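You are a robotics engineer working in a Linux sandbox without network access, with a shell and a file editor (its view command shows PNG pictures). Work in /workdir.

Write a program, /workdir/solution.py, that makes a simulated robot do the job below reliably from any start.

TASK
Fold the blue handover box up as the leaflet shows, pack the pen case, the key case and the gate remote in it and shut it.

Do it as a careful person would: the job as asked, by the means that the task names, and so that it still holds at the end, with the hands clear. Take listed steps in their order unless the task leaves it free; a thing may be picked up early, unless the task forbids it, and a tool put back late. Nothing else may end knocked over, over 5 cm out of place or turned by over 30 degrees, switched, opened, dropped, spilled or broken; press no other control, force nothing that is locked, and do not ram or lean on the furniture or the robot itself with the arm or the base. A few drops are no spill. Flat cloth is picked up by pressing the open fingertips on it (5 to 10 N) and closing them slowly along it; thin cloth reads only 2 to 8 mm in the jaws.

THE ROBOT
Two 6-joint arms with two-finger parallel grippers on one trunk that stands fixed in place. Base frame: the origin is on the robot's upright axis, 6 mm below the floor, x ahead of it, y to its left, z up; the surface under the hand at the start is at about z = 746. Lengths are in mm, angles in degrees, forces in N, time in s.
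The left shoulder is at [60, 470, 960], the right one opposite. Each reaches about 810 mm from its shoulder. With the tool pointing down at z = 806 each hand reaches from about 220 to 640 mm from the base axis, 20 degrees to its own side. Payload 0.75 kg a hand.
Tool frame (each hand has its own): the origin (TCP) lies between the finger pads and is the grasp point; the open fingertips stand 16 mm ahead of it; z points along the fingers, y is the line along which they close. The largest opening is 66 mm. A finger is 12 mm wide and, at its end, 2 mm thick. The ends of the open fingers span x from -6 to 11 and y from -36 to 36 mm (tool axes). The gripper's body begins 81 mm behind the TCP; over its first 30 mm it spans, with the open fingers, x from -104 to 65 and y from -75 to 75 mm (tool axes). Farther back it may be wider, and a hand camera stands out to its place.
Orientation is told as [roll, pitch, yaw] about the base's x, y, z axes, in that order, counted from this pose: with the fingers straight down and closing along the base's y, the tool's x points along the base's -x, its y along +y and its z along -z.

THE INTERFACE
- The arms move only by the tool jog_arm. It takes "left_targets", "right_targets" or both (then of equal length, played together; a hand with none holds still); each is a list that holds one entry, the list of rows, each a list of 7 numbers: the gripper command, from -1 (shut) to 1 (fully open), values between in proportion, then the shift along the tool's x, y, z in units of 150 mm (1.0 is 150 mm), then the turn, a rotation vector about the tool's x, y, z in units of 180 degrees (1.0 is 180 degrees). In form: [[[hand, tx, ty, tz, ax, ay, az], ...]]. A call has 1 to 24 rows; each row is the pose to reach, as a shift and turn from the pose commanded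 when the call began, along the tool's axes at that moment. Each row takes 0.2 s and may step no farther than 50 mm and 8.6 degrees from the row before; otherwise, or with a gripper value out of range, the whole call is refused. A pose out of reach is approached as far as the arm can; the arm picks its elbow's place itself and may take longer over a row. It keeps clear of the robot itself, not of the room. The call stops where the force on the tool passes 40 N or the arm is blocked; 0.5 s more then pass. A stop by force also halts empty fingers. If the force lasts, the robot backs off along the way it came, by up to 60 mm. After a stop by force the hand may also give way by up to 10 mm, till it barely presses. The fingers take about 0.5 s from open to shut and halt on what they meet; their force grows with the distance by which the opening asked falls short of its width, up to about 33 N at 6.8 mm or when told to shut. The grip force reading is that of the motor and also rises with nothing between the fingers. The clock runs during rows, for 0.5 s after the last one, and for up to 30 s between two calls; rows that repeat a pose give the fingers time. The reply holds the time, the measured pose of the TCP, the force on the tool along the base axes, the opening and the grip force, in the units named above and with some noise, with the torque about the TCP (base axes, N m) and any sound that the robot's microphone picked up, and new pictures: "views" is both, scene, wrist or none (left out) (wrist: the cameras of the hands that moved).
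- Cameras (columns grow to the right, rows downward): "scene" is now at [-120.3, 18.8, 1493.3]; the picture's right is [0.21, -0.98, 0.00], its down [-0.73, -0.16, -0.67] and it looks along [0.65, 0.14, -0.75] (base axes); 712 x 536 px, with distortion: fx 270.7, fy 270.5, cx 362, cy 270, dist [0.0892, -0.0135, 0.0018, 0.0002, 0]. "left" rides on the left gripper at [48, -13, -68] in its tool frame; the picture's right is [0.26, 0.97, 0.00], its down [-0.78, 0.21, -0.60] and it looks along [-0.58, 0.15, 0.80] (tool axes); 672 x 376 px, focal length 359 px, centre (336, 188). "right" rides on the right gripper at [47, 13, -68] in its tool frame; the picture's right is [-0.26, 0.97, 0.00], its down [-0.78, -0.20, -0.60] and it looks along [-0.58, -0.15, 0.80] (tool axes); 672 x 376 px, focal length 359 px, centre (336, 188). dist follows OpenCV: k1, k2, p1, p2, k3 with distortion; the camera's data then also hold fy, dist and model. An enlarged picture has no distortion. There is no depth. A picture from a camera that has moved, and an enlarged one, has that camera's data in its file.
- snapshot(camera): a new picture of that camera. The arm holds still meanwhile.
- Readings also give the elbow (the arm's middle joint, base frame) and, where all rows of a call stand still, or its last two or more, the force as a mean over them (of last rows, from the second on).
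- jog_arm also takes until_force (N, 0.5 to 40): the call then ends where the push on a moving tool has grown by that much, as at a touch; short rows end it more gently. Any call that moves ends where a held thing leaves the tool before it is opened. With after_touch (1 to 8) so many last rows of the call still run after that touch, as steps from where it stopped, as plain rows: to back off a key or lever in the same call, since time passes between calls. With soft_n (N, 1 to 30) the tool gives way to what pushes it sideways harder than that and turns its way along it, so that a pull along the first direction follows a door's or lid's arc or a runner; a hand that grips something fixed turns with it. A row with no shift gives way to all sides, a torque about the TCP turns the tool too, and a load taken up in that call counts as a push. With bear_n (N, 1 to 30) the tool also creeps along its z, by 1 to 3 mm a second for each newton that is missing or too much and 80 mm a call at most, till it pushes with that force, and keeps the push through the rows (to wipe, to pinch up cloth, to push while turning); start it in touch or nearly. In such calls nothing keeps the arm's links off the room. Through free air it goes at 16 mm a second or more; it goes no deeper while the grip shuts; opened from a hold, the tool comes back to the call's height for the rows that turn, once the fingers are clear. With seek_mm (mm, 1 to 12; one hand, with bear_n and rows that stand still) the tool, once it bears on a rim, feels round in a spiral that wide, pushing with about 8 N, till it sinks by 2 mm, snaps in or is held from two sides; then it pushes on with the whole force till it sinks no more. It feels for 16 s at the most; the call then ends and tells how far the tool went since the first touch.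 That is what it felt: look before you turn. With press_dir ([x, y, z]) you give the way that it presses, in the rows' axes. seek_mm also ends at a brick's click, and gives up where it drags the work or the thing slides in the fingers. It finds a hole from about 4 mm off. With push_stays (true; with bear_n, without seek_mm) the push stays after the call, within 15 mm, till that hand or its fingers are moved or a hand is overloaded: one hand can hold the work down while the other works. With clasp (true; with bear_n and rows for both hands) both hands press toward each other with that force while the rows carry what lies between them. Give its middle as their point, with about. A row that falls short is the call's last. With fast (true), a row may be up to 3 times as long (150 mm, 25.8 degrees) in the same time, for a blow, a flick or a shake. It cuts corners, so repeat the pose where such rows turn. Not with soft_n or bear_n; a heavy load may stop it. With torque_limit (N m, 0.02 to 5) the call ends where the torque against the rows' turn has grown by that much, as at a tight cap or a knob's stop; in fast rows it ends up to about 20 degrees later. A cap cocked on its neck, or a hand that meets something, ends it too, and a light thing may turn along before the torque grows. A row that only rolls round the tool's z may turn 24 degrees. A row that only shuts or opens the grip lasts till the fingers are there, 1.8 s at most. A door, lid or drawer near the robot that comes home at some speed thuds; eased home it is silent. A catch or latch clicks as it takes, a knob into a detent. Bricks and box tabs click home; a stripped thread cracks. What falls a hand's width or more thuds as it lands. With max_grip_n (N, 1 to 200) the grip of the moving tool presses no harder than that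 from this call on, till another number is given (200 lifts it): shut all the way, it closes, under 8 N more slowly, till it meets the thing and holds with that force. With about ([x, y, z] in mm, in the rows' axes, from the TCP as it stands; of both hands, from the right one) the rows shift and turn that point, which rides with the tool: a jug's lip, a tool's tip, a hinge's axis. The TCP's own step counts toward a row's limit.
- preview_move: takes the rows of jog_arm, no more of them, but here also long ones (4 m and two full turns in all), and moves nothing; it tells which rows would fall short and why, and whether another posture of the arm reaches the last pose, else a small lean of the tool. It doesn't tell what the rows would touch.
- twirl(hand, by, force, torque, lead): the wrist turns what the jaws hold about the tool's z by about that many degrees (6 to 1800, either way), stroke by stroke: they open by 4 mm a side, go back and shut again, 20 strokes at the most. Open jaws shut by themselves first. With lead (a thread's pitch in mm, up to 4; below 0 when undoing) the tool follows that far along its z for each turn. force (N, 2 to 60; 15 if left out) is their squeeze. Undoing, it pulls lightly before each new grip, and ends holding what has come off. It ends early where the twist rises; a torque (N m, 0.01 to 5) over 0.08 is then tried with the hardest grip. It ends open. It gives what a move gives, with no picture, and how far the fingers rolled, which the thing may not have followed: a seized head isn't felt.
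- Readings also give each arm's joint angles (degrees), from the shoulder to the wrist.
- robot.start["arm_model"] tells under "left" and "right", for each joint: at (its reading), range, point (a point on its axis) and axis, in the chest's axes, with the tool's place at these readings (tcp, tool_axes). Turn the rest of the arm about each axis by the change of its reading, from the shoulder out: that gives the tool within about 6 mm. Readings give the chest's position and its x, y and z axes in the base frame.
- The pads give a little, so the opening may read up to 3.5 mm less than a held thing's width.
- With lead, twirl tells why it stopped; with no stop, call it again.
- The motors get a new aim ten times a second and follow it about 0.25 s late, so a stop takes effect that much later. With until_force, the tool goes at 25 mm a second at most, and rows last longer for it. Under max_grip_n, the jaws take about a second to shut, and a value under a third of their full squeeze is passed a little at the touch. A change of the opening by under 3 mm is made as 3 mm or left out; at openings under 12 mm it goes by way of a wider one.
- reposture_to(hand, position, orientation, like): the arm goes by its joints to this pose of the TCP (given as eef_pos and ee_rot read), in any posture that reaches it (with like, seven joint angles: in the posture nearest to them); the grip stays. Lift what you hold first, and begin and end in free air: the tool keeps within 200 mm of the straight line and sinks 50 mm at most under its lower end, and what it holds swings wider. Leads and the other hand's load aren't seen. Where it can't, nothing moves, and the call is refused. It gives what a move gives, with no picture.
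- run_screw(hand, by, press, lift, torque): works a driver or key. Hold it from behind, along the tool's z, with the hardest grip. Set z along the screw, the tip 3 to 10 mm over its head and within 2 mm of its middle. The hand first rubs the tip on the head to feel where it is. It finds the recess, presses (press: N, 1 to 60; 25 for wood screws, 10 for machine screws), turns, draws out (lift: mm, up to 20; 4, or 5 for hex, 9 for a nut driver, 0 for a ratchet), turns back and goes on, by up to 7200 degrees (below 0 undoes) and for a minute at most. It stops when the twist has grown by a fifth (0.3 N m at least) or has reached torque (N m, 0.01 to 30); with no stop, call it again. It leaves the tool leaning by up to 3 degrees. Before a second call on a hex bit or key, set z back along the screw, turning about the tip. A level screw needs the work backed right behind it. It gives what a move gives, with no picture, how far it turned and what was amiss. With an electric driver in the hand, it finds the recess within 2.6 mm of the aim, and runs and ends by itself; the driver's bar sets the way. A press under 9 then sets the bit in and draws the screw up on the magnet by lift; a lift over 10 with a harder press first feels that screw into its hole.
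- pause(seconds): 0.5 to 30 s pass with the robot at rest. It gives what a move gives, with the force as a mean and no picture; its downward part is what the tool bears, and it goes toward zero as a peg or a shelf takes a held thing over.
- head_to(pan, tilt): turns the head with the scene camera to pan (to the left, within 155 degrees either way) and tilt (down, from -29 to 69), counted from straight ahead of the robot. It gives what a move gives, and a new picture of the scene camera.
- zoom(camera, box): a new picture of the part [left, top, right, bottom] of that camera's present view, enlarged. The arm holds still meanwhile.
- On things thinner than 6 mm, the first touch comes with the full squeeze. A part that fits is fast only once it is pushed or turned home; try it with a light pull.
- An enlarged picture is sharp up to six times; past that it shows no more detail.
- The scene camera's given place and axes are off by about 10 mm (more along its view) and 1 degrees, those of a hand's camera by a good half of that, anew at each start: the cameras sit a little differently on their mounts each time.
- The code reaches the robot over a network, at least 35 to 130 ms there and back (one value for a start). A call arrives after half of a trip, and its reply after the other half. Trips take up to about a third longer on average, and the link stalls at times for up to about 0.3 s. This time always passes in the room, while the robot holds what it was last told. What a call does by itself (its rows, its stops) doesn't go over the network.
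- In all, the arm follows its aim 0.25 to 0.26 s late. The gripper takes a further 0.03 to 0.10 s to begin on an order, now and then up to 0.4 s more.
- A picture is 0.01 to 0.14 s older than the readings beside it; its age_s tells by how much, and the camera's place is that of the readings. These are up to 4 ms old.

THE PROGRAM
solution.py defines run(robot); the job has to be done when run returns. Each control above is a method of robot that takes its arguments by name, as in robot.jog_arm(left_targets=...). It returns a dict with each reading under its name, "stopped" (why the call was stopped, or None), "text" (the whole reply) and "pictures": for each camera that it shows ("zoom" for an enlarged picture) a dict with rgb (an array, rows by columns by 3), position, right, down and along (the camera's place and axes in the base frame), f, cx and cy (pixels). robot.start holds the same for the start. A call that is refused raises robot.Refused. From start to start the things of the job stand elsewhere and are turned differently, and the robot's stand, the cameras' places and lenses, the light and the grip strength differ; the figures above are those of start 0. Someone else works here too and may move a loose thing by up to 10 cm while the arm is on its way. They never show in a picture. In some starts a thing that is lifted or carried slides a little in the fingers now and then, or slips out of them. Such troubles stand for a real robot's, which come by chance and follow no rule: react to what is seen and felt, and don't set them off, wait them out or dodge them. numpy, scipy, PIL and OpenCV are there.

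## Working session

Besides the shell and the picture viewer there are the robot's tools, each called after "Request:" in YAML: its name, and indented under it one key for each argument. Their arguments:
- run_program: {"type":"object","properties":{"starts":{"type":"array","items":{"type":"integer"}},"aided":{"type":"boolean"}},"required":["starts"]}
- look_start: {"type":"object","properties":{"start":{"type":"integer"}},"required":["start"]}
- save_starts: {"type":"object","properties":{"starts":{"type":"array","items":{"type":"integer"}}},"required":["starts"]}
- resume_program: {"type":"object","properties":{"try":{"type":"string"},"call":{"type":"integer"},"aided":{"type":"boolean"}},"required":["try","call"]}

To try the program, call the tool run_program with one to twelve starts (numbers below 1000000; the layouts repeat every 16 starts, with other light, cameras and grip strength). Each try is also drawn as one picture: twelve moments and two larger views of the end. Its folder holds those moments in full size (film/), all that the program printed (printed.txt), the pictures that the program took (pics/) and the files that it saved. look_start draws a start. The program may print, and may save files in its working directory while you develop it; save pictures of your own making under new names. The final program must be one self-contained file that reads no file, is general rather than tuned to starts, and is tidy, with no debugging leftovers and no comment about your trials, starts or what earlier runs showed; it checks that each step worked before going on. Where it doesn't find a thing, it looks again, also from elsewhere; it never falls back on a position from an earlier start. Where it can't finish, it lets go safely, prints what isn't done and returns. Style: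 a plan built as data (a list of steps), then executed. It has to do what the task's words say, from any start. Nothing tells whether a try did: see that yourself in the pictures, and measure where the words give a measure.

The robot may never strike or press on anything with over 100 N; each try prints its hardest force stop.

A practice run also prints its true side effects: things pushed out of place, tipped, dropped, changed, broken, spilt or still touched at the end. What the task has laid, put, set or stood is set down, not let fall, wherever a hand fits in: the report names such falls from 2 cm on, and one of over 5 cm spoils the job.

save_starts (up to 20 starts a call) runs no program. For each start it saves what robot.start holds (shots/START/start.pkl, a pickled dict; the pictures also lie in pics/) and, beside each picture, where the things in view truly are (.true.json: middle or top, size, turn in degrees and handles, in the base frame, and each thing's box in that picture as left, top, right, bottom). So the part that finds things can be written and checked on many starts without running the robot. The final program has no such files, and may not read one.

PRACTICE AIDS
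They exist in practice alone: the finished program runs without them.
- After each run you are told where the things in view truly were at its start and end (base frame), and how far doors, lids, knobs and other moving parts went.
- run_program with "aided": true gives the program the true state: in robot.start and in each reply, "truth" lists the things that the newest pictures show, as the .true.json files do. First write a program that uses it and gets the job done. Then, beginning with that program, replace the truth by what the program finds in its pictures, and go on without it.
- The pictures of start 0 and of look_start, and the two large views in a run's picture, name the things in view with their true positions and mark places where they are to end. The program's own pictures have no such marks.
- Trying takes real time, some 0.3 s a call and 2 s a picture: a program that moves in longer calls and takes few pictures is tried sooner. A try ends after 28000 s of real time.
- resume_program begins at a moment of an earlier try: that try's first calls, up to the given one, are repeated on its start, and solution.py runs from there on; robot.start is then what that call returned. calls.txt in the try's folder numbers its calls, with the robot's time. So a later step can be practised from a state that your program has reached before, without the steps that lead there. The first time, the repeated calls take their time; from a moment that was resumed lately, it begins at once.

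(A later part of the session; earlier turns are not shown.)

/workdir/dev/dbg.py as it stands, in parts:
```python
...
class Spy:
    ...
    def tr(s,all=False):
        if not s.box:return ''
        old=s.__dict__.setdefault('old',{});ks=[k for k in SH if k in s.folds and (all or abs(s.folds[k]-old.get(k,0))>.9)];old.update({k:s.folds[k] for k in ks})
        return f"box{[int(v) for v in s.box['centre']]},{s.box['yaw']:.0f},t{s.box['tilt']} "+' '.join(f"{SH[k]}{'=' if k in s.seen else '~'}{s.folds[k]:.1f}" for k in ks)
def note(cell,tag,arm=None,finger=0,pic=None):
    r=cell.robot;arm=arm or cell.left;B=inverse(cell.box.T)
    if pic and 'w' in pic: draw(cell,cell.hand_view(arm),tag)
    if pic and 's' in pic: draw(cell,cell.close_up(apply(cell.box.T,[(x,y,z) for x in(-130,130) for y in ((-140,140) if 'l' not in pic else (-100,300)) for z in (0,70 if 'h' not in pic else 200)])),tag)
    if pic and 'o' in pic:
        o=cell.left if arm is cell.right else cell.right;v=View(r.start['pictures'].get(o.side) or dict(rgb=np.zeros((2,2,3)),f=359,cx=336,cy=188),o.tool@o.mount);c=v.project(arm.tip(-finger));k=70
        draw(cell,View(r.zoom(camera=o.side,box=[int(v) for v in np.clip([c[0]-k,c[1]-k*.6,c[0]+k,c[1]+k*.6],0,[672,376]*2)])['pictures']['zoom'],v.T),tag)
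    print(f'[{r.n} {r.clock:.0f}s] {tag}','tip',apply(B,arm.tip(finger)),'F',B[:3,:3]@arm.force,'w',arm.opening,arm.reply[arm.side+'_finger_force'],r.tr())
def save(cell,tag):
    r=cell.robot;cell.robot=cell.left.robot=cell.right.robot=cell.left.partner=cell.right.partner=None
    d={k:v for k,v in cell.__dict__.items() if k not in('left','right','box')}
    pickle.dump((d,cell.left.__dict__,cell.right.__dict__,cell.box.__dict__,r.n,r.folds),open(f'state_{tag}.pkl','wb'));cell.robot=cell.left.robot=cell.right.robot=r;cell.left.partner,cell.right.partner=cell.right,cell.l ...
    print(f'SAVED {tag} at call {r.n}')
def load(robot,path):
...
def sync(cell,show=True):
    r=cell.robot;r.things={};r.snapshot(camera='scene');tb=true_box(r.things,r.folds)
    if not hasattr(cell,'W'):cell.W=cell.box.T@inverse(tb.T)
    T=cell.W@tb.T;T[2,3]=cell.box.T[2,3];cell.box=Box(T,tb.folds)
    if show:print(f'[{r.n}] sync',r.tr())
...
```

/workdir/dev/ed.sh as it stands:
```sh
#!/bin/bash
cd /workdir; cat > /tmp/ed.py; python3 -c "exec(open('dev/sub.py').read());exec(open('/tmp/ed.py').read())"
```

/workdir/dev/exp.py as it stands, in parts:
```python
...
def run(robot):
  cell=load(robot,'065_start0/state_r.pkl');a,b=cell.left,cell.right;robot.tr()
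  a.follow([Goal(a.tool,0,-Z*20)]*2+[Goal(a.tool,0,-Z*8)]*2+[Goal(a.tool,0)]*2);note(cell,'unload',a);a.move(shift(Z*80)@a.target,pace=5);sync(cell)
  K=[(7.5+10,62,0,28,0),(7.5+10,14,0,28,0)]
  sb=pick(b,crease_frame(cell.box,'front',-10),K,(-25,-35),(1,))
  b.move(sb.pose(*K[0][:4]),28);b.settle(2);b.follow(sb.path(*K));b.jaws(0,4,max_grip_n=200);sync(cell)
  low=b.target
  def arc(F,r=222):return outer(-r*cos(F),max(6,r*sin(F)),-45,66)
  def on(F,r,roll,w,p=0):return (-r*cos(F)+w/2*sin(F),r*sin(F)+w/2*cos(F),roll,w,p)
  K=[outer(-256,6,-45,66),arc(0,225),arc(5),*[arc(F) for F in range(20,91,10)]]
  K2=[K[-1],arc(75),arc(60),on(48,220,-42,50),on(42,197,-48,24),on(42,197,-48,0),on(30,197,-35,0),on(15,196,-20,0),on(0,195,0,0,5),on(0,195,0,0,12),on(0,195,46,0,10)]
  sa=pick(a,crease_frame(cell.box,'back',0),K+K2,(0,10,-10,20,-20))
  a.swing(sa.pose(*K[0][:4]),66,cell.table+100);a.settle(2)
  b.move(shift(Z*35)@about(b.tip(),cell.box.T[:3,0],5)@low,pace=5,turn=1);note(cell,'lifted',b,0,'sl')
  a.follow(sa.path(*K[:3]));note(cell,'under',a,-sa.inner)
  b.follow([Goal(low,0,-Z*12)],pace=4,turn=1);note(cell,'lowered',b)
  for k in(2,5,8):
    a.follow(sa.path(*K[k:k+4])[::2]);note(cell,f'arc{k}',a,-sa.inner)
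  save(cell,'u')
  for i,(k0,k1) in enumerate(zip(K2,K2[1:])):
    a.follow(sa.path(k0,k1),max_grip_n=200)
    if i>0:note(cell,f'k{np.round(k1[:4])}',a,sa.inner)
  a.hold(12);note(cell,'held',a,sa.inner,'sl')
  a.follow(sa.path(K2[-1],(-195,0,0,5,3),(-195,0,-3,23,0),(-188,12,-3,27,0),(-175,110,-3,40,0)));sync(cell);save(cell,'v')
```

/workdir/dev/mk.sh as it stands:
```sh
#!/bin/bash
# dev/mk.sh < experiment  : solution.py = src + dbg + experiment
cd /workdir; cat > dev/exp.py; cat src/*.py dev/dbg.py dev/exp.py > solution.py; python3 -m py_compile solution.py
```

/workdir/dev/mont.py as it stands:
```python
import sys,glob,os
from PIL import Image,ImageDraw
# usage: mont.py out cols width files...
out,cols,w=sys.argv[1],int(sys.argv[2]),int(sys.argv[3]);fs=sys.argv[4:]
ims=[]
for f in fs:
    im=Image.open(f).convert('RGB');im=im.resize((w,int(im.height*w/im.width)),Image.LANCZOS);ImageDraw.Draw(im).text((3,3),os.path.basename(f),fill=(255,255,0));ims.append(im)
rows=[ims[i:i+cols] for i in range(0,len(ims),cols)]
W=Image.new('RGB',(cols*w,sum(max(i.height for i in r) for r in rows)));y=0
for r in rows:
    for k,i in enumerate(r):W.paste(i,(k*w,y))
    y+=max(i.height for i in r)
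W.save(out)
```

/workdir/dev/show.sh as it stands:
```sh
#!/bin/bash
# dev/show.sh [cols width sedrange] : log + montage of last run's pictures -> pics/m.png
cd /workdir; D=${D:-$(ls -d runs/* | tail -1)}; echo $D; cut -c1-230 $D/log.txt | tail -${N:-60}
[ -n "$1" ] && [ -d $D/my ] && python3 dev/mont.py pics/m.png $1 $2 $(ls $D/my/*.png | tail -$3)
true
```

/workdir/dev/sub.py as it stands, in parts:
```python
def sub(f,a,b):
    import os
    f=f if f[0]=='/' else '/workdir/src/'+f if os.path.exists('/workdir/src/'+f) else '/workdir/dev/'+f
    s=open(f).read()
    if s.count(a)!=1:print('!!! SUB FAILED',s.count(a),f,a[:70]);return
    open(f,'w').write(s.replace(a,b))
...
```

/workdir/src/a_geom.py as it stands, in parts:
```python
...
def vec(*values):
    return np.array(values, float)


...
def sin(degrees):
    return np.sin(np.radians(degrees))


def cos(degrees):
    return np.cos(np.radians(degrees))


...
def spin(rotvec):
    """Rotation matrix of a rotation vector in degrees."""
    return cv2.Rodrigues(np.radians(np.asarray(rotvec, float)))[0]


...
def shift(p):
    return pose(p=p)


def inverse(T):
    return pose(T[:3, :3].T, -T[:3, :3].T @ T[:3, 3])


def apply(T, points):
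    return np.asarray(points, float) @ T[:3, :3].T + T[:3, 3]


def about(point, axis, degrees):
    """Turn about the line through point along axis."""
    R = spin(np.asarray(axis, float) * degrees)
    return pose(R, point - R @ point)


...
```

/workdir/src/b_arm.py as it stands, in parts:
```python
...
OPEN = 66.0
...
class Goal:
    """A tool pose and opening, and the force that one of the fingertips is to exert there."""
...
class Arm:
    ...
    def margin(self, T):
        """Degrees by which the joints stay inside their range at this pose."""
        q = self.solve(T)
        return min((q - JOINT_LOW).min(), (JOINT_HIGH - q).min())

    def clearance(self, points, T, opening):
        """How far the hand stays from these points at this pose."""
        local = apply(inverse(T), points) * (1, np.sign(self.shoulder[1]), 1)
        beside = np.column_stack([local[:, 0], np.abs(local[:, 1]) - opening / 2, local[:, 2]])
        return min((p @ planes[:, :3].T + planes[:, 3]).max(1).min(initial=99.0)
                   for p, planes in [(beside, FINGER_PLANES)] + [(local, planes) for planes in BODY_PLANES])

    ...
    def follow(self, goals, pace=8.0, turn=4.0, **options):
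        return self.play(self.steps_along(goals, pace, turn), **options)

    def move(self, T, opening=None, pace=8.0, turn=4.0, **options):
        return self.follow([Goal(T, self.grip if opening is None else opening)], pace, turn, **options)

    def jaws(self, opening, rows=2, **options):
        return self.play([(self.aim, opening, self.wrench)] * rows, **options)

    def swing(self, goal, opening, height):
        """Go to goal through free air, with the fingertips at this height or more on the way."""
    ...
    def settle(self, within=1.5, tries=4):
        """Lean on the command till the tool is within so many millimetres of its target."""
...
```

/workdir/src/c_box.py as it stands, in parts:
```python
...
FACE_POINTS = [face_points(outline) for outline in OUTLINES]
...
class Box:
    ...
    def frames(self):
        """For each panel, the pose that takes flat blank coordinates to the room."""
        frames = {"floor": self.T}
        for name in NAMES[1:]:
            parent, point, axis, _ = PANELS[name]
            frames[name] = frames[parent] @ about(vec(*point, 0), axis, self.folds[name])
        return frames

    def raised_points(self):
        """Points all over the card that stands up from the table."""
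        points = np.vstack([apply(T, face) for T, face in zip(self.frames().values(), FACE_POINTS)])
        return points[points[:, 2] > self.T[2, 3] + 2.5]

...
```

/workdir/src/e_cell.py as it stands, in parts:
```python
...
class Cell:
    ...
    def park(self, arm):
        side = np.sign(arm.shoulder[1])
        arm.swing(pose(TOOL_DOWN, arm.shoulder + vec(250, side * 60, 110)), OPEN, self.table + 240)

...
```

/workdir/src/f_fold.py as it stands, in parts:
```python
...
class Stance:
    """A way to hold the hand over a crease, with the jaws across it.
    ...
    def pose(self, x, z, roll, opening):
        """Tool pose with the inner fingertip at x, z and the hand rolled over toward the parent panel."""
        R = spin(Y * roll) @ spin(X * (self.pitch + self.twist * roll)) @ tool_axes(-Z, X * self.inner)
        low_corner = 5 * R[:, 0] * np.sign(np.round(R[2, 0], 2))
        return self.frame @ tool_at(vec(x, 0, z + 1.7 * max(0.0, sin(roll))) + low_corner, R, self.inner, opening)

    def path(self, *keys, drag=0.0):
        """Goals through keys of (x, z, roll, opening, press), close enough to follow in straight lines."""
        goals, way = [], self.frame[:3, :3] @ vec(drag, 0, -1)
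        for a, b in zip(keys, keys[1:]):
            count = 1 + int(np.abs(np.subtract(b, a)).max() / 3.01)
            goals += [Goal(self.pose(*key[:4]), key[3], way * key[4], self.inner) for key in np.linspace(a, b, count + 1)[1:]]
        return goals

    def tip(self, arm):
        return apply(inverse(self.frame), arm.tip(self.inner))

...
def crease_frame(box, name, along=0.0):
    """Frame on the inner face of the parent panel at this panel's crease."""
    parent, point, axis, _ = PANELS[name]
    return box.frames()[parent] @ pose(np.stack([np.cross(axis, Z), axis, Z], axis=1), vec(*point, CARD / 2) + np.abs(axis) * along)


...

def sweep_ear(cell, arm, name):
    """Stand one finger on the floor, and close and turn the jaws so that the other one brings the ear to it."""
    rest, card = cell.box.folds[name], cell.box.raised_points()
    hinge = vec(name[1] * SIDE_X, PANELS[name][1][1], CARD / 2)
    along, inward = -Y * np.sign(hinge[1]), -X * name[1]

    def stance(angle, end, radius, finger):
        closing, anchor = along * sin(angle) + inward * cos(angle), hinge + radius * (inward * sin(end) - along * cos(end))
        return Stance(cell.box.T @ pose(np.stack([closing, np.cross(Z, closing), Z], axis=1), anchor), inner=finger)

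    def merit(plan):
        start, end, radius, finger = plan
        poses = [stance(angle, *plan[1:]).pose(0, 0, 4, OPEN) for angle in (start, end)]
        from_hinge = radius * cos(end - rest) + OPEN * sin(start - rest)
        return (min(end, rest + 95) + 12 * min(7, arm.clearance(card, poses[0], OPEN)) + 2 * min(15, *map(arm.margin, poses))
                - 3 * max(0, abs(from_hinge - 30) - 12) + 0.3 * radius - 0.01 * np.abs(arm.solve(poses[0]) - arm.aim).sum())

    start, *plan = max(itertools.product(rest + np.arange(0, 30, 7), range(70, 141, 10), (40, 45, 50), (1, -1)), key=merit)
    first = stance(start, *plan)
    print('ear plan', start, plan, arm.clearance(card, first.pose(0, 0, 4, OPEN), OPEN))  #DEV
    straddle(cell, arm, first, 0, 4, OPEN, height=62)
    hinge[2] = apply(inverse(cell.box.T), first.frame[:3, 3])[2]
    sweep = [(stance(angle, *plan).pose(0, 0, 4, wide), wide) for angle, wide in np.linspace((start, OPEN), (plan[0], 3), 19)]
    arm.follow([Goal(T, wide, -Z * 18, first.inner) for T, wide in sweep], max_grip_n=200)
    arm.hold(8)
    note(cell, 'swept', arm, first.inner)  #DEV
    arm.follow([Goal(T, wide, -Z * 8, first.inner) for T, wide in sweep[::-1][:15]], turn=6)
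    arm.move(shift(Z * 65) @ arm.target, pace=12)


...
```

Request:
resume_program:
  try: "065_start0"
  call: 409
  aided: true

```text
start 0: the program ran to its end; ended at 1106 s after 33 calls; force stops 0; side effects: keybox front is still touched; keybox inner is still touched; picture: runs/066_start0/film.png
truly, at the start (base frame, mm): blue handover box middle [463.0, 194.0, 748.0], turned -6.0 degrees; pen case middle [538.0, -149.0, 761.0], turned -81.0 degrees; blue handover box inside top [464.0, 196.0, 749.0], turned -6.0 degrees; key case middle [408.0, -139.0, 761.0], turned -78.0 degrees; gate remote middle [477.0, -176.0, 760.0], turned -90.0 degrees; blue handover box left front ear middle [333.0, 103.0, 748.0], turned to -0.0 degrees (shut 90.0, open 0.0); blue handover box left side middle [344.0, 207.0, 748.0], turned to 0.0 degrees (shut 90.0, open 0.0); handover goods tray middle [475.0, -156.0, 751.0], turned -83.0 degrees; blue handover box front wall middle [452.0, 90.0, 748.0], turned to -0.0 degrees (shut 90.0, open 0.0); blue handover box wall top middle [449.0, 61.0, 748.0], turned to -0.0 degrees (shut 90.0, open 0.0); blue handover box left back ear middle [356.0, 311.0, 748.0], turned to 0.0 degrees (shut 90.0, open 0.0); blue handover box inner wall middle [446.0, 33.0, 748.0], turned to -0.0 degrees (shut 90.0, open 0.0); blue handover box back wall middle [475.0, 298.0, 748.0], turned to -0.0 degrees (shut 90.0, open 0.0); blue handover box right front ear middle [571.0, 77.0, 748.0], turned to -0.0 degrees (shut 90.0, open 0.0); blue handover box right side middle [582.0, 181.0, 748.0], turned to 0.0 degrees (shut 90.0, open 0.0); blue handover box left lid wing middle [377.0, 412.0, 748.0], turned to 0.0 degrees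 (shut 90.0, open 0.0)
truly, at the end (base frame, mm): blue handover box middle [403.0, 80.0, 748.0], turned -4.0 degrees; blue handover box inside top [403.0, 81.0, 750.0], turned -4.0 degrees; key case middle [408.0, -139.0, 761.0], turned -78.0 degrees; blue handover box front wall middle [397.0, 0.0, 774.0], turned to 90.0 degrees (shut 90.0, open 0.0); blue handover box inner wall middle [397.0, 7.0, 774.0], turned to 87.9 degrees (shut 90.0, open 0.0); blue handover box wall top middle [397.0, 4.0, 799.0], turned to 92.7 degrees (shut 90.0, open 0.0); blue handover box left front ear middle [332.0, 9.0, 774.0], turned to 89.6 degrees (shut 90.0, open 0.0); blue handover box right front ear middle [462.0, -1.0, 774.0], turned to 89.6 degrees (shut 90.0, open 0.0); blue handover box lid flap middle [426.0, 377.0, 762.0], turned to -0.0 degrees (shut 90.0, open 0.0); blue handover box left side middle [309.0, 87.0, 774.0], turned to 89.5 degrees (shut 90.0, open 0.0); blue handover box right side middle [497.0, 72.0, 774.0], turned to 89.5 degrees (shut 90.0, open 0.0); blue handover box lid middle [419.0, 283.0, 754.0], turned to 5.9 degrees (shut 90.0, open 0.0); blue handover box left back ear middle [343.0, 166.0, 775.0], turned to 77.5 degrees (shut 90.0, open 0.0); blue handover box right back ear middle [475.0, 154.0, 775.0], turned to 80.3 degrees (shut 90.0, open 0.0); blue handover box right lid wing middle [528.0, 278.0, 755.0], turned to 0.3 degrees (shut 90.0, open 0.0); blue handover box left lid wing middle [310.0, 295.0, 755.0], turned to 0.1 degrees (shut 90.0, open 0.0)
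truly, parts that move: blue handover box left front ear turns from 90 (shut) to 0 (open) degrees: -0 at the start, -0 to 90 on the way, 89.6 at the end; blue handover box left side turns from 90 (shut) to 0 (open) degrees: 0 at the start, 0 to 89.5 on the way, 89.5 at the end; blue handover box front wall turns from 90 (shut) to 0 (open) degrees: -0 at the start, -0 to 90.4 on the way, 90 at the end; blue handover box wall top turns from 90 (shut) to 0 (open) degrees: -0 at the start, -0 to 92.9 on the way, 92.7 at the end; blue handover box left back ear turns from 90 (shut) to 0 (open) degrees: 0 at the start, 0 to 77.5 on the way, 77.5 at the end; blue handover box inner wall turns from 90 (shut) to 0 (open) degrees: -0 at the start, -0 to 100.8 on the way, 87.9 at the end; blue handover box back wall turns from 90 (shut) to 0 (open) degrees: -0 at the start, -1.9 to -0 on the way, -1.7 at the end; blue handover box right front ear turns from 90 (shut) to 0 (open) degrees: -0 at the start, -0 to 90 on the way, 89.6 at the end
```

```bash
cd /workdir && dev/show.sh 2 600 2
```

```text
runs/066_start0
[410 1002s] unload tip [ 3.6 15.3  4.8] F [-2.1  2.1  0.6] w 0.0 26.4 box[407, 83, 748],-3,t0 
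[412] sync box[407, 83, 748],-3,t0 
[14.9 15.6]
[417] sync box[407, 82, 748],-3,t0 I=87.7
[-10.2  25.  -10.6  14.3 -10.6  21.2 -10.8  -0.6 -10.3  16.1]
[420 1022s] lifted tip [ -5.2 -74.2  51.7] F [ 3.2  9.5 -3.8] w 8.2 32.9 box[406, 84, 790],-3,t5 lid=-1.4
[421 1026s] under tip [ -0.6 300.9  20. ] F [ 3.5  0.4 -4.7] w 66.0 0.1 box[406, 84, 790],-3,t5 
[422 1028s] lowered tip [-10.9 -79.2  15.9] F [-4.5 -9.9 17. ] w 8.2 33.0 box[402, 78, 748],-4,t0 lid=4.0
[423 1033s] arc2 tip [ -0.2 251.9 140.5] F [ 1.2  0.5 -4.4] w 66.0 0.0 box[402, 78, 750],-4,t2 F=90.4 lid=28.7 flap=2.5
[424 1037s] arc5 tip [  0.1 156.2 209.4] F [ 0.4 -0.2 -1.6] w 66.0 0.0 box[402, 79, 749],-4,t0 B=-1.9 lid=14.1
[425 1040s] arc8 tip [  0.5  81.8 222.9] F [-4.9  1.6 -0.3] w 66.0 0.0 box[402, 79, 749],-4,t0 
SAVED u at call 425
[427 1049s] k[-64. 239. -45.  66.] tip [ -1.7 142.1 239.3] F [ 2.2 -0.9  0.7] w 66.0 0.0 box[402, 79, 748],-4,t0 
[428 1054s] k[-129.  180.  -42.   50.] tip [ -1.2 207.2 179.9] F [-0.6 -0.5  1.1] w 51.2 0.1 box[402, 79, 748],-4,t0 flap=1.1
[429 1058s] k[-138.  141.  -48.   24.] tip [  0.  217.6 141. ] F [ 0.6 -0.6  1.8] w 23.8 0.1 box[402, 79, 748],-4,t0 
[430 1060s] k[-146.  132.  -48.    0.] tip [ -0.3 226.5 130.3] F [-1.5 -0.7  1.7] w 0.0 26.1 box[402, 79, 748],-4,t0 
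[431 1063s] k[-171.   98.  -35.    0.] tip [ -2.5 249.3  97.3] F [-0.1  0.6  1.1] w 0.0 25.2 box[402, 79, 748],-4,t0 
[432 1067s] k[-189.   51.  -20.    0.] tip [ -1.4 268.8  50.6] F [ 1.1 -0.4  1.3] w 0.0 25.2 box[402, 79, 748],-4,t0 
[433 1071s] k[-195.    0.    0.    0.] tip [ -1.5 274.3   2. ] F [-8.8  2.6 12.9] w 0.0 26.1 box[402, 79, 749],-4,t0 lid=1.2
[434 1072s] k[-195.    0.    0.    0.] tip [ -1.5 274.4   1.9] F [-5.4  1.1 16.8] w 0.0 25.1 box[402, 79, 749],-4,t0 
[435 1076s] k[-195.    0.   46.    0.] tip [ -1.2 274.5   2.6] F [-0.3  3.2 15.4] w 0.0 25.6 box[403, 79, 749],-4,t0 
[437 1089s] held tip [ -1.3 274.5   2.5] F [-1.9  3.2 15.5] w 0.0 26.0 box[403, 79, 749],-4,t0 
[441] sync box[403, 79, 748],-4,t0 lid=5.9 flap=-0.0
SAVED v at call 441
```

View /workdir/pics/m.png

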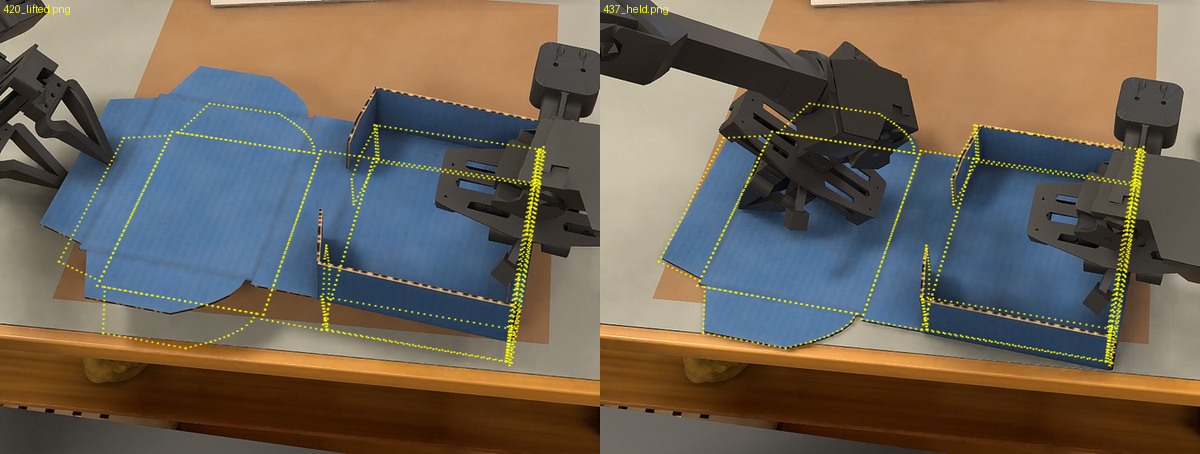

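```bash
cd /workdir
dev/ed.sh <<'E'
sub('c_box.py','''    def raised_points(self):
        """Points all over the card that stands up from the table."""
        points = np.vstack([apply(T, face) for T, face in zip(self.frames().values(), FACE_POINTS)])
''','''    def raised_points(self, without=()):
        """Points all over the card that stands up from the table."""
        points = np.vstack([apply(T, face) for (name, T), face in zip(self.frames().items(), FACE_POINTS) if name not in without])
''')
sub('f_fold.py','def sweep_ear(cell, arm, name):','def sweep_ear(cell, arm, name, most):')
sub('f_fold.py','rest, card = cell.box.folds[name], cell.box.raised_points()','rest, card, others = cell.box.folds[name], cell.box.raised_points(), cell.box.raised_points([name])')
sub('f_fold.py','''        return (min(end, rest + 95) + 12 * min(7, arm.clearance(card, poses[0], OPEN)) + 2 * min(15, *map(arm.margin, poses))
''','''        room = min(7, arm.clearance(card, poses[0], OPEN)) + min(0, arm.clearance(others, poses[1] @ shift(Y * finger * 31.5), 3)) / 8
        return (min(end, rest + 95) + 12 * room + 2 * min(15, *map(arm.margin, poses))
''')
sub('f_fold.py','range(70, 141, 10)','range(most, 69, -10)')
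E
python3 - <<'E'
s=open('/workdir/dev/exp.py').read()
s=s.replace("  low=b.target\n","""  low=b.target
  b.follow([Goal(low,0,-Z*8)]*2)
  for s in(-1,1):
    for rep in range(2):
      if cell.box.folds['back ear',s]<89:sweep_ear(cell,a,('back ear',s),152);sync(cell)
  save(cell,'t');b.follow([Goal(low,0)]*2)
""").replace("shift(Z*35)@about(b.tip(),cell.box.T[:3,0],5)@low","shift(Z*20)@about(b.tip(),cell.box.T[:3,0],2)@low").replace(",b,0,'sl')",",b)").replace("note(cell,f'arc{k}',a,-sa.inner)\n","note(cell,f'arc{k}',a,-sa.inner)\n    if robot.folds['lid']>20:return\n")
open('/tmp/e.py','w').write(s)
E
dev/mk.sh < /tmp/e.py
```

```text
(no output)
```

Request:
resume_program:
  try: "065_start0"
  call: 409
  aided: true

```text
start 0: the program ran to its end; ended at 1177 s after 80 calls; force stops 4, the hardest at 42 N; side effects: keybox front is still touched; keybox inner is still touched; keybox flap is still touched; picture: runs/067_start0/film.png
truly, at the start (base frame, mm): blue handover box middle [463.0, 194.0, 748.0], turned -6.0 degrees; pen case middle [538.0, -149.0, 761.0], turned -81.0 degrees; blue handover box inside top [464.0, 196.0, 749.0], turned -6.0 degrees; key case middle [408.0, -139.0, 761.0], turned -78.0 degrees; gate remote middle [477.0, -176.0, 760.0], turned -90.0 degrees; blue handover box left front ear middle [333.0, 103.0, 748.0], turned to -0.0 degrees (shut 90.0, open 0.0); blue handover box left side middle [344.0, 207.0, 748.0], turned to 0.0 degrees (shut 90.0, open 0.0); handover goods tray middle [475.0, -156.0, 751.0], turned -83.0 degrees; blue handover box front wall middle [452.0, 90.0, 748.0], turned to -0.0 degrees (shut 90.0, open 0.0); blue handover box wall top middle [449.0, 61.0, 748.0],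 turned to -0.0 degrees (shut 90.0, open 0.0); blue handover box left back ear middle [356.0, 311.0, 748.0], turned to 0.0 degrees (shut 90.0, open 0.0); blue handover box inner wall middle [446.0, 33.0, 748.0], turned to -0.0 degrees (shut 90.0, open 0.0); blue handover box back wall middle [475.0, 298.0, 748.0], turned to -0.0 degrees (shut 90.0, open 0.0); blue handover box right front ear middle [571.0, 77.0, 748.0], turned to -0.0 degrees (shut 90.0, open 0.0); blue handover box right side middle [582.0, 181.0, 748.0], turned to 0.0 degrees (shut 90.0, open 0.0); blue handover box left lid wing middle [377.0, 412.0, 748.0], turned to 0.0 degrees (shut 90.0, open 0.0)
truly, at the end (base frame, mm): blue handover box middle [405.0, 79.0, 750.0], turned -5.0 degrees; blue handover box inside top [405.0, 80.0, 751.0], turned -5.0 degrees; key case middle [408.0, -139.0, 761.0], turned -78.0 degrees; blue handover box inner wall middle [399.0, 6.0, 774.0], turned to 88.9 degrees (shut 90.0, open 0.0); blue handover box front wall middle [399.0, -1.0, 774.0], turned to 90.4 degrees (shut 90.0, open 0.0); blue handover box wall top middle [399.0, 3.0, 799.0], turned to 91.7 degrees (shut 90.0, open 0.0); blue handover box right side middle [499.0, 70.0, 775.0], turned to 89.4 degrees (shut 90.0, open 0.0); blue handover box back wall middle [414.0, 182.0, 759.0], turned to 14.9 degrees (shut 90.0, open 0.0); handover goods tray middle [475.0, -156.0, 751.0], turned -83.0 degrees; handover box leaflet middle [829.0, 181.0, 879.0], turned -79.0 degrees
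truly, parts that move: blue handover box left front ear turns from 90 (shut) to 0 (open) degrees: -0 at the start, -0 to -0 on the way, -0 at the end; blue handover box left side turns from 90 (shut) to 0 (open) degrees: 0 at the start, 0 to 91.5 on the way, 89.4 at the end; blue handover box front wall turns from 90 (shut) to 0 (open) degrees: -0 at the start, -0 to 90.4 on the way, 90.4 at the end; blue handover box wall top turns from 90 (shut) to 0 (open) degrees: -0 at the start, -0 to 93.4 on the way, 91.7 at the end; blue handover box left back ear turns from 90 (shut) to 0 (open) degrees: 0 at the start, 0 to 120.7 on the way, 78.1 at the end; blue handover box inner wall turns from 90 (shut) to 0 (open) degrees: -0 at the start, -0 to 88.9 on the way, 88.9 at the end; blue handover box back wall turns from 90 (shut) to 0 (open) degrees: -0 at the start, -2 to 14.9 on the way, 14.9 at the end; blue handover box right front ear turns from 90 (shut) to 0 (open) degrees: -0 at the start, -0 to -0 on the way, -0 at the end
```

```bash
cd /workdir && dev/show.sh
```

```text
runs/067_start0
[410 1002s] unload tip [ 3.6 15.2  4.5] F [-3.   2.6  0.6] w 0.0 26.4 box[407, 84, 748],-3,t0 
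[412] sync box[407, 84, 748],-3,t0 
[14.7 15.3]
[419] sync box[407, 84, 748],-3,t0 I=87.7
ear plan 90.9 [152, 50, -1] 7.55166585716016
  TXT 424 stopped in row 3 (left hand): the force on the tool passed its limit at 40 N (the readings are from after the stop) (hand on the other arm); the commanded pose is now the measured one
[425 1028s] pressed 1.3 tip [-59.8  25.1  31.4] F [-1.6  0.6  3. ] w 65.7 0.1 box[411, 78, 748],-3,t0 
  TXT 426 stopped in row 6 (left hand): the force on the tool passed its limit at 42 N (the readings are from after the stop) (hand on the other arm); the commanded pose is now the measured one
[428 1040s] swept tip [-59.6  26.6  31.5] F [0.6 0.9 3.9] w 62.7 0.1 box[411, 78, 748],-3,t0 
  TXT 429 stopped in row 5 (left hand): the held thing left the tool; the commanded pose is now the measured one
[432] sync box[412, 78, 748],-3,t0 L=91.5
ear plan 84.5 [152, 50, -1] 6.886087575079587
  TXT 437 stopped in row 4 (left hand): the force on the tool passed its limit at 40 N (the readings are from after the stop) (hand on the other arm); the commanded pose is now the measured one
[438 1057s] pressed 0.7 tip [-58.3  23.6  32.3] F [-0.7  0.5  2.1] w 66.0 0.0 box[419, 72, 748],-4,t0 
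  TXT 439 stopped in row 6 (left hand): the force on the tool passed its limit at 41 N (the readings are from after the stop) (hand on the other arm); the commanded pose is now the measured one
[441 1068s] swept tip [-59.   25.7  32.1] F [ 0.6 -1.1  5.6] w 62.7 0.0 box[419, 71, 748],-4,t0 
[445] sync box[417, 80, 752],-6,t2 L=89.4 LB=79.7 B=-1.2
ear plan 87.4 [152, 50, 1] 8.199556127424964
  TXT 447 stopped (left hand): the arm was blocked (hand on the other arm); the commanded pose is now the measured one
[455 1099s] pressed 4.1 tip [72.9 29.6  4.1] F [-4.5  1.4 21.9] w 65.7 0.0 box[421, 80, 751],-9,t2 LB=77.8 B=0.6
  TXT 456 stopped in row 12 (left hand): the arm was blocked (hand on the other arm); the commanded pose is now the measured one
[458 1112s] swept tip [72.8 40.   3.4] F [ 4.3 -2.9 -0.4] w 27.4 0.2 box[417, 78, 748],-7,t0 RB=106.2
  TXT 459 stopped in row 5 (left hand): the held thing left the tool; the commanded pose is now the measured one
[462] sync box[415, 78, 748],-7,t0 RB=81.2 I=88.7
ear plan 88.2 [152, 50, 1] 8.42479333892643
[471 1133s] pressed 4.4 tip [69.2 32.5  2.7] F [-1.3  0.8 20. ] w 65.3 0.1 box[415, 78, 748],-6,t0 
  TXT 472 stopped in row 11 (left hand): the arm was blocked (hand on the other arm); the commanded pose is now the measured one
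[474 1145s] swept tip [67.2 39.5  2.8] F [ 6.1 -2.7  2.9] w 30.7 0.4 box[415, 77, 748],-5,t0 RB=105.2
  TXT 475 stopped in row 4 (left hand): the held thing left the tool; the commanded pose is now the measured one
[478] sync box[419, 76, 748],-7,t0 RB=81.2
SAVED t at call 478
[-10.3  22.4 -10.6  17.5 -10.6  18.3  -9.8   2.5 -10.6  12.5]
[485 1164s] lifted tip [-15.8 -70.9  33.4] F [ 2.4  7.7 -3.6] w 8.2 33.3 box[407, 82, 770],-4,t1 T=91.7
[486 1168s] under tip [  0.6 300.1  20.4] F [ 4.5  0.3 -4.4] w 63.7 0.3 box[407, 81, 769],-4,t1 lid=1.8
[487 1170s] lowered tip [-18.8 -74.4  13.3] F [ -4.6 -12.5  19.6] w 8.2 32.7 box[405, 78, 748],-5,t0 lid=4.7
[488 1175s] arc2 tip [  1.2 251.9 139.6] F [ 0.   0.6 -4.8] w 64.0 0.3 box[405, 78, 750],-5,t1 F=90.4 lid=29.0 flap=2.8
```

```bash
cd /workdir && python3 - <<'E'
s=open('/workdir/dev/exp.py').read()
ears="""  for s in(-1,1):
    for rep in range(2):
      if cell.box.folds['back ear',s]<89:sweep_ear(cell,a,('back ear',s),152);sync(cell)
"""
s=s.replace("  b.follow([Goal(low,0,-Z*8)]*2)\n"+ears+"  save(cell,'t');b.follow([Goal(low,0)]*2)\n","  save(cell,'t')\n")
s=s.replace("  K=[(7.5+10,62","  b.move(shift(vec(-40,-120,60))@b.target,pace=20);cell.park(b)\n"+ears+"  save(cell,'s')\n  if min(cell.box.folds['back ear',s] for s in(-1,1))<86:return\n  K=[(7.5+10,62")
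s=s.replace("b.move(sb.pose(*K[0][:4]),28)","b.swing(sb.pose(*K[0][:4]),28,cell.table+90)")
open('/tmp/e.py','w').write(s)
E
dev/mk.sh < /tmp/e.py
```

```text
(no output)
```

Request:
resume_program:
  try: "065_start0"
  call: 409
  aided: true

```text
start 0: the program ran to its end; ended at 1147 s after 48 calls; force stops 0; side effects: none; picture: runs/068_start0/film.png
truly, at the start (base frame, mm): blue handover box middle [463.0, 194.0, 748.0], turned -6.0 degrees; pen case middle [538.0, -149.0, 761.0], turned -81.0 degrees; blue handover box inside top [464.0, 196.0, 749.0], turned -6.0 degrees; key case middle [408.0, -139.0, 761.0], turned -78.0 degrees; gate remote middle [477.0, -176.0, 760.0], turned -90.0 degrees; blue handover box left front ear middle [333.0, 103.0, 748.0], turned to -0.0 degrees (shut 90.0, open 0.0); blue handover box left side middle [344.0, 207.0, 748.0], turned to 0.0 degrees (shut 90.0, open 0.0); handover goods tray middle [475.0, -156.0, 751.0], turned -83.0 degrees; blue handover box front wall middle [452.0, 90.0, 748.0], turned to -0.0 degrees (shut 90.0, open 0.0); blue handover box wall top middle [449.0, 61.0, 748.0], turned to -0.0 degrees (shut 90.0, open 0.0); blue handover box left back ear middle [356.0, 311.0, 748.0], turned to 0.0 degrees (shut 90.0, open 0.0); blue handover box inner wall middle [446.0, 33.0, 748.0], turned to -0.0 degrees (shut 90.0, open 0.0); blue handover box back wall middle [475.0, 298.0, 748.0], turned to -0.0 degrees (shut 90.0, open 0.0); blue handover box right front ear middle [571.0, 77.0, 748.0], turned to -0.0 degrees (shut 90.0, open 0.0); blue handover box right side middle [582.0, 181.0, 748.0], turned to 0.0 degrees (shut 90.0, open 0.0); blue handover box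 left lid wing middle [377.0, 412.0, 748.0], turned to 0.0 degrees (shut 90.0, open 0.0)
truly, at the end (base frame, mm): blue handover box middle [369.0, 38.0, 748.0], turned -19.0 degrees; gate remote middle [478.0, -178.0, 760.0], turned -90.0 degrees; blue handover box right side middle [458.0, 7.0, 774.0], turned to 89.4 degrees (shut 90.0, open 0.0); blue handover box back wall middle [403.0, 136.0, 748.0], turned to -0.0 degrees (shut 90.0, open 0.0); blue handover box inner wall middle [345.0, -31.0, 774.0], turned to 86.5 degrees (shut 90.0, open 0.0); handover goods tray middle [475.0, -159.0, 751.0], turned -83.0 degrees
truly, parts that move: blue handover box left front ear turns from 90 (shut) to 0 (open) degrees: -0 at the start, -0 to -0 on the way, -0 at the end; blue handover box left side turns from 90 (shut) to 0 (open) degrees: 0 at the start, 0 to 89.5 on the way, 89.5 at the end; blue handover box front wall turns from 90 (shut) to 0 (open) degrees: -0 at the start, -0 to 89.4 on the way, 89.4 at the end; blue handover box wall top turns from 90 (shut) to 0 (open) degrees: -0 at the start, -0 to 92.8 on the way, 92.7 at the end; blue handover box left back ear turns from 90 (shut) to 0 (open) degrees: 0 at the start, 0 to 144.8 on the way, 85.7 at the end; blue handover box inner wall turns from 90 (shut) to 0 (open) degrees: -0 at the start, -0 to 86.5 on the way, 86.5 at the end; blue handover box back wall turns from 90 (shut) to 0 (open) degrees: -0 at the start, -0 to 0.3 on the way, -0 at the end; blue handover box right front ear turns from 90 (shut) to 0 (open) degrees: -0 at the start, -0 to -0 on the way, -0 at the end
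```

```bash
cd /workdir && dev/show.sh
```

```text
runs/068_start0
[410 1002s] unload tip [ 3.6 15.2  4.5] F [-3.   2.6  0.6] w 0.0 26.4 box[407, 84, 748],-3,t0 
[412] sync box[407, 84, 748],-3,t0 
ear plan 90.9 [152, 50, -1] 7.55166585716016
[418 1025s] pressed 4.0 tip [-71.3  30.7   2.3] F [ 0.6 -0.3 20.5] w 65.3 0.0 box[407, 84, 748],-3,t0 
[420 1038s] swept tip [-66.3  34.    2.3] F [ 4.2 -3.2 13.5] w 3.0 1.8 box[398, 81, 748],-10,t0 LB=144.5
  TXT 421 stopped in row 1 (left hand): the held thing left the tool; the commanded pose is now the measured one
[424] sync box[394, 81, 748],-10,t0 LB=86.0
ear plan 86.0 [152, 50, -1] 8.423960828988497
[429 1057s] pressed 4.1 tip [-71.2  31.3   2.2] F [ 0.2 -0.2 19.8] w 65.7 0.0 box[394, 81, 748],-10,t0 
[431 1070s] swept tip [-70.3  30.8   2.9] F [ 2.9 -0.8 14.9] w 5.0 10.7 box[368, 62, 750],-30,t1 LB=144.3
[434] sync box[360, 59, 748],-31,t0 LB=86.0
ear plan 87.4 [142, 50, -1] 7.863638584136053
[440 1088s] pressed 4.4 tip [62.6 36.5  2.5] F [-4.3 -0.2 21.6] w 65.7 0.1 box[360, 58, 748],-31,t0 
[442 1102s] swept tip [60.5 32.5  2.6] F [-5.6  0.9 17.7] w 3.3 0.2 box[363, 51, 748],-25,t0 RB=138.4
[445] sync box[364, 48, 748],-25,t0 RB=82.3
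ear plan 89.3 [152, 50, 1] 8.226734575027633
[451 1126s] pressed 4.5 tip [69.9 32.4  2.5] F [ 1.9 -1.  24.6] w 63.7 0.1 box[364, 48, 748],-26,t0 
[453 1139s] swept tip [68.7 28.6  2.6] F [-3.6  2.  19. ] w 3.3 1.1 box[368, 38, 748],-19,t0 RB=144.8
[456] sync box[369, 38, 748],-19,t0 RB=86.4
SAVED s at call 456
```

```bash
cd /workdir
dev/mk.sh <<'E'
def pick(arm,frame,K,pitches,inners=(1,-1)):
  S=[Stance(frame,p,i) for p in pitches for i in inners]
  M=[min(arm.margin(g.T) for g in s.path(*K)[::3]) for s in S];print(np.array(M))
  return S[int(np.argmax(np.minimum(M,8)))]
def outer(xo,zo,r,w):return (xo+w*cos(r),zo-w*sin(r),r,w,0)
@experiment
def run(robot):
  cell=load(robot,'068_start0/state_s.pkl');a,b=cell.left,cell.right;robot.tr();cell.park(a)
  K=[(7.5+10,62,0,28,0),(7.5+10,14,0,28,0)]
  sb=pick(b,crease_frame(cell.box,'front',-10),K,(-25,-35),(1,))
  b.swing(sb.pose(*K[0][:4]),28,cell.table+90);b.settle(2);b.follow(sb.path(*K));b.jaws(0,4,max_grip_n=200)
  hold=inverse(cell.box.T)@b.target;low=pose(spin(Z*-3),(412,92,cell.box.T[2,3]))@hold
  b.follow([Goal(shift(Z*8)@b.target,0),Goal(shift(Z*8)@low,0),Goal(low,0)]);b.settle(2);sync(cell);save(cell,'t')
  def arc(F,r=222):return outer(-r*cos(F),max(6,r*sin(F)),-45,66)
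  def on(F,r,roll,w,p=0):return (-r*cos(F)+w/2*sin(F),r*sin(F)+w/2*cos(F),roll,w,p)
  K=[outer(-256,6,-45,66),arc(0,225),arc(5),*[arc(F) for F in range(20,91,10)]]
  K2=[K[-1],arc(75),arc(60),on(48,220,-42,50),on(42,197,-48,24),on(42,197,-48,0),on(30,197,-35,0),on(15,196,-20,0),on(0,195,0,0,5),on(0,195,0,0,12),on(0,195,46,0,10)]
  sa=pick(a,crease_frame(cell.box,'back',0),K+K2,(0,10,-10,20,-20))
  a.swing(sa.pose(*K[0][:4]),66,cell.table+100);a.settle(2)
  b.move(shift(Z*20)@about(b.tip(),cell.box.T[:3,0],2)@low,pace=5,turn=1);note(cell,'lifted',b)
  a.follow(sa.path(*K[:3]));note(cell,'under',a,-sa.inner)
  b.follow([Goal(low,0,-Z*8)],pace=4,turn=1);note(cell,'lowered',b)
  for k in(2,5,8):
    a.follow(sa.path(*K[k:k+4])[::2]);note(cell,f'arc{k}',a,-sa.inner)
    if robot.folds['lid']>20:return
  save(cell,'u')
  for i,(k0,k1) in enumerate(zip(K2,K2[1:])):
    a.follow(sa.path(k0,k1),max_grip_n=200)
    if i>0:note(cell,f'k{np.round(k1[:4])}',a,sa.inner)
  a.hold(12);note(cell,'held',a,sa.inner,'sl')
  a.follow(sa.path(K2[-1],(-195,0,0,5,3),(-195,0,-3,23,0),(-188,12,-3,27,0),(-175,110,-3,40,0)));sync(cell);save(cell,'v')
E
```

```text
(no output)
```

Request:
resume_program:
  try: "068_start0"
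  call: 456
  aided: true

```text
start 0: the program ran to its end; ended at 1262 s after 35 calls; force stops 0; side effects: keybox front is still touched; keybox inner is still touched; picture: runs/069_start0/film.png
truly, at the start (base frame, mm): blue handover box middle [463.0, 194.0, 748.0], turned -6.0 degrees; pen case middle [538.0, -149.0, 761.0], turned -81.0 degrees; blue handover box inside top [464.0, 196.0, 749.0], turned -6.0 degrees; key case middle [408.0, -139.0, 761.0], turned -78.0 degrees; gate remote middle [477.0, -176.0, 760.0], turned -90.0 degrees; blue handover box left front ear middle [333.0, 103.0, 748.0], turned to -0.0 degrees (shut 90.0, open 0.0); blue handover box left side middle [344.0, 207.0, 748.0], turned to 0.0 degrees (shut 90.0, open 0.0); handover goods tray middle [475.0, -156.0, 751.0], turned -83.0 degrees; blue handover box front wall middle [452.0, 90.0, 748.0], turned to -0.0 degrees (shut 90.0, open 0.0); blue handover box wall top middle [449.0, 61.0, 748.0], turned to -0.0 degrees (shut 90.0, open 0.0); blue handover box left back ear middle [356.0, 311.0, 748.0], turned to 0.0 degrees (shut 90.0, open 0.0); blue handover box inner wall middle [446.0, 33.0, 748.0], turned to -0.0 degrees (shut 90.0, open 0.0); blue handover box back wall middle [475.0, 298.0, 748.0], turned to -0.0 degrees (shut 90.0, open 0.0); blue handover box right front ear middle [571.0, 77.0, 748.0], turned to -0.0 degrees (shut 90.0, open 0.0); blue handover box right side middle [582.0, 181.0, 748.0], turned to 0.0 degrees (shut 90.0, open 0.0); blue handover box left lid wing middle [377.0, 412.0, 748.0], turned to 0.0 degrees (shut 90.0, open 0.0)
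truly, at the end (base frame, mm): blue handover box middle [414.0, 103.0, 748.0], turned -3.0 degrees; blue handover box inside top [414.0, 104.0, 749.0], turned -3.0 degrees; key case middle [409.0, -141.0, 761.0], turned -78.0 degrees; gate remote middle [478.0, -178.0, 760.0], turned -90.0 degrees; blue handover box front wall middle [410.0, 24.0, 774.0], turned to 89.9 degrees (shut 90.0, open 0.0); blue handover box inner wall middle [410.0, 30.0, 774.0], turned to 88.4 degrees (shut 90.0, open 0.0); blue handover box wall top middle [410.0, 27.0, 799.0], turned to 92.2 degrees (shut 90.0, open 0.0); blue handover box left front ear middle [345.0, 31.0, 774.0], turned to 89.6 degrees (shut 90.0, open 0.0); blue handover box lid flap middle [431.0, 386.0, 772.0], turned to 73.5 degrees (shut 90.0, open 0.0); blue handover box left side middle [320.0, 108.0, 774.0], turned to 89.5 degrees (shut 90.0, open 0.0); blue handover box right side middle [508.0, 97.0, 774.0], turned to 89.5 degrees (shut 90.0, open 0.0); blue handover box lid middle [426.0, 306.0, 751.0], turned to -0.6 degrees (shut 90.0, open 0.0); blue handover box left back ear middle [353.0, 184.0, 774.0], turned to 85.9 degrees (shut 90.0, open 0.0); blue handover box right back ear middle [484.0, 176.0, 774.0], turned to 86.3 degrees (shut 90.0, open 0.0); blue handover box right lid wing middle [535.0, 303.0, 751.0], turned to 0.3 degrees (shut 90.0, open 0.0); blue handover box left lid wing middle [318.0, 316.0, 751.0], turned to 0.3 degrees (shut 90.0, open 0.0)
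truly, parts that move: blue handover box left front ear turns from 90 (shut) to 0 (open) degrees: -0 at the start, -0 to 89.6 on the way, 89.6 at the end; blue handover box left side turns from 90 (shut) to 0 (open) degrees: 0 at the start, 0 to 89.5 on the way, 89.5 at the end; blue handover box front wall turns from 90 (shut) to 0 (open) degrees: -0 at the start, -0 to 90.4 on the way, 89.9 at the end; blue handover box wall top turns from 90 (shut) to 0 (open) degrees: -0 at the start, -0 to 92.8 on the way, 92.2 at the end; blue handover box left back ear turns from 90 (shut) to 0 (open) degrees: 0 at the start, 0 to 144.8 on the way, 85.9 at the end; blue handover box inner wall turns from 90 (shut) to 0 (open) degrees: -0 at the start, -0 to 88.4 on the way, 88.4 at the end; blue handover box back wall turns from 90 (shut) to 0 (open) degrees: -0 at the start, -0 to 79 on the way, -0 at the end; blue handover box right front ear turns from 90 (shut) to 0 (open) degrees: -0 at the start, -0 to -0 on the way, -0 at the end
```

```bash
cd /workdir && dev/show.sh
```

```text
runs/069_start0
[22.  20.1]
[467] sync box[416, 104, 748],-3,t0 I=88.3
SAVED t at call 467
[-10.3  25.6 -10.7  14.2 -10.1  21.8 -10.7  -0.5 -10.6  16.6]
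[469 1178s] lifted tip [ -4.8 -74.5  36.4] F [ 4.8 10.4 -3.6] w 8.2 33.2 box[414, 105, 770],-2,t2 
[470 1182s] under tip [ -1.4 300.5  21.2] F [ 3.2  0.4 -3.8] w 64.4 0.1 box[415, 104, 771],-3,t2 
[471 1184s] lowered tip [ -6.7 -77.2  16.8] F [ -6.3 -11.3  11.4] w 8.2 32.7 box[414, 101, 748],-3,t0 lid=4.5
[472 1189s] arc2 tip [  0.2 252.4 140.2] F [ 0.7  0.3 -3.5] w 64.4 0.3 box[414, 102, 749],-4,t1 F=90.4 lid=13.3 flap=2.2
[473 1193s] arc5 tip [  2.  157.5 208.6] F [ 0.3  1.4 -3.2] w 64.4 0.2 box[414, 102, 749],-4,t1 LB=87.4 B=57.8
[474 1196s] arc8 tip [  2.8  82.9 224.2] F [-5.5  1.2  0.3] w 64.4 0.5 box[414, 102, 749],-4,t1 LB=88.9 RB=88.9 B=79.0 lid=11.8
SAVED u at call 474
[476 1205s] k[-64. 239. -45.  66.] tip [ -0.  143.7 239.4] F [-0.   0.6  0.6] w 64.4 0.5 box[414, 102, 748],-4,t0 LB=87.2 RB=87.2 B~68.9 lid=4.6
[477 1210s] k[-129.  180.  -42.   50.] tip [  1.1 207.6 181.6] F [0.5 0.7 1. ] w 49.5 0.0 box[414, 102, 748],-4,t0 LB=86.0 lid=1.7
[478 1213s] k[-138.  141.  -48.   24.] tip [  0.1 217.3 142.8] F [ 0.4 -0.3  1.8] w 23.8 0.2 box[414, 102, 748],-4,t0 
[479 1216s] k[-146.  132.  -48.    0.] tip [ -0.2 225.6 132.7] F [-1.  -0.1  1.6] w 1.7 33.4 box[414, 102, 748],-4,t0 flap=0.8
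[480 1219s] k[-171.   98.  -35.    0.] tip [ -0.6 248.4 100.7] F [0.1 0.  1.7] w 2.0 32.9 box[414, 102, 748],-3,t0 flap=22.8
[481 1222s] k[-189.   51.  -20.    0.] tip [ -0.5 268.3  52.7] F [-0.8  1.1  3. ] w 2.0 32.8 box[414, 102, 748],-3,t0 flap=52.8
[482 1227s] k[-195.    0.    0.    0.] tip [ -0.8 275.1   2. ] F [-5.2  3.1 10.3] w 2.3 33.4 box[414, 102, 748],-3,t0 lid=-0.0 flap=84.9
[483 1228s] k[-195.    0.    0.    0.] tip [ -0.7 275.1   2. ] F [-4.6  1.9 17.5] w 2.0 32.6 box[414, 102, 748],-3,t0 
[484 1232s] k[-195.    0.   46.    0.] tip [  0.1 274.5   2.7] F [-8.6  9.7 23.6] w 10.2 33.1 box[414, 102, 748],-3,t0 B=-0.0 flap=116.7
[486 1244s] held tip [  0.1 274.1   2.8] F [-0.2  3.2 16.5] w 4.0 33.2 box[414, 102, 748],-3,t0 flap=125.8
[490] sync box[414, 103, 748],-3,t0 RB=86.3 flap=73.5
SAVED v at call 490
```

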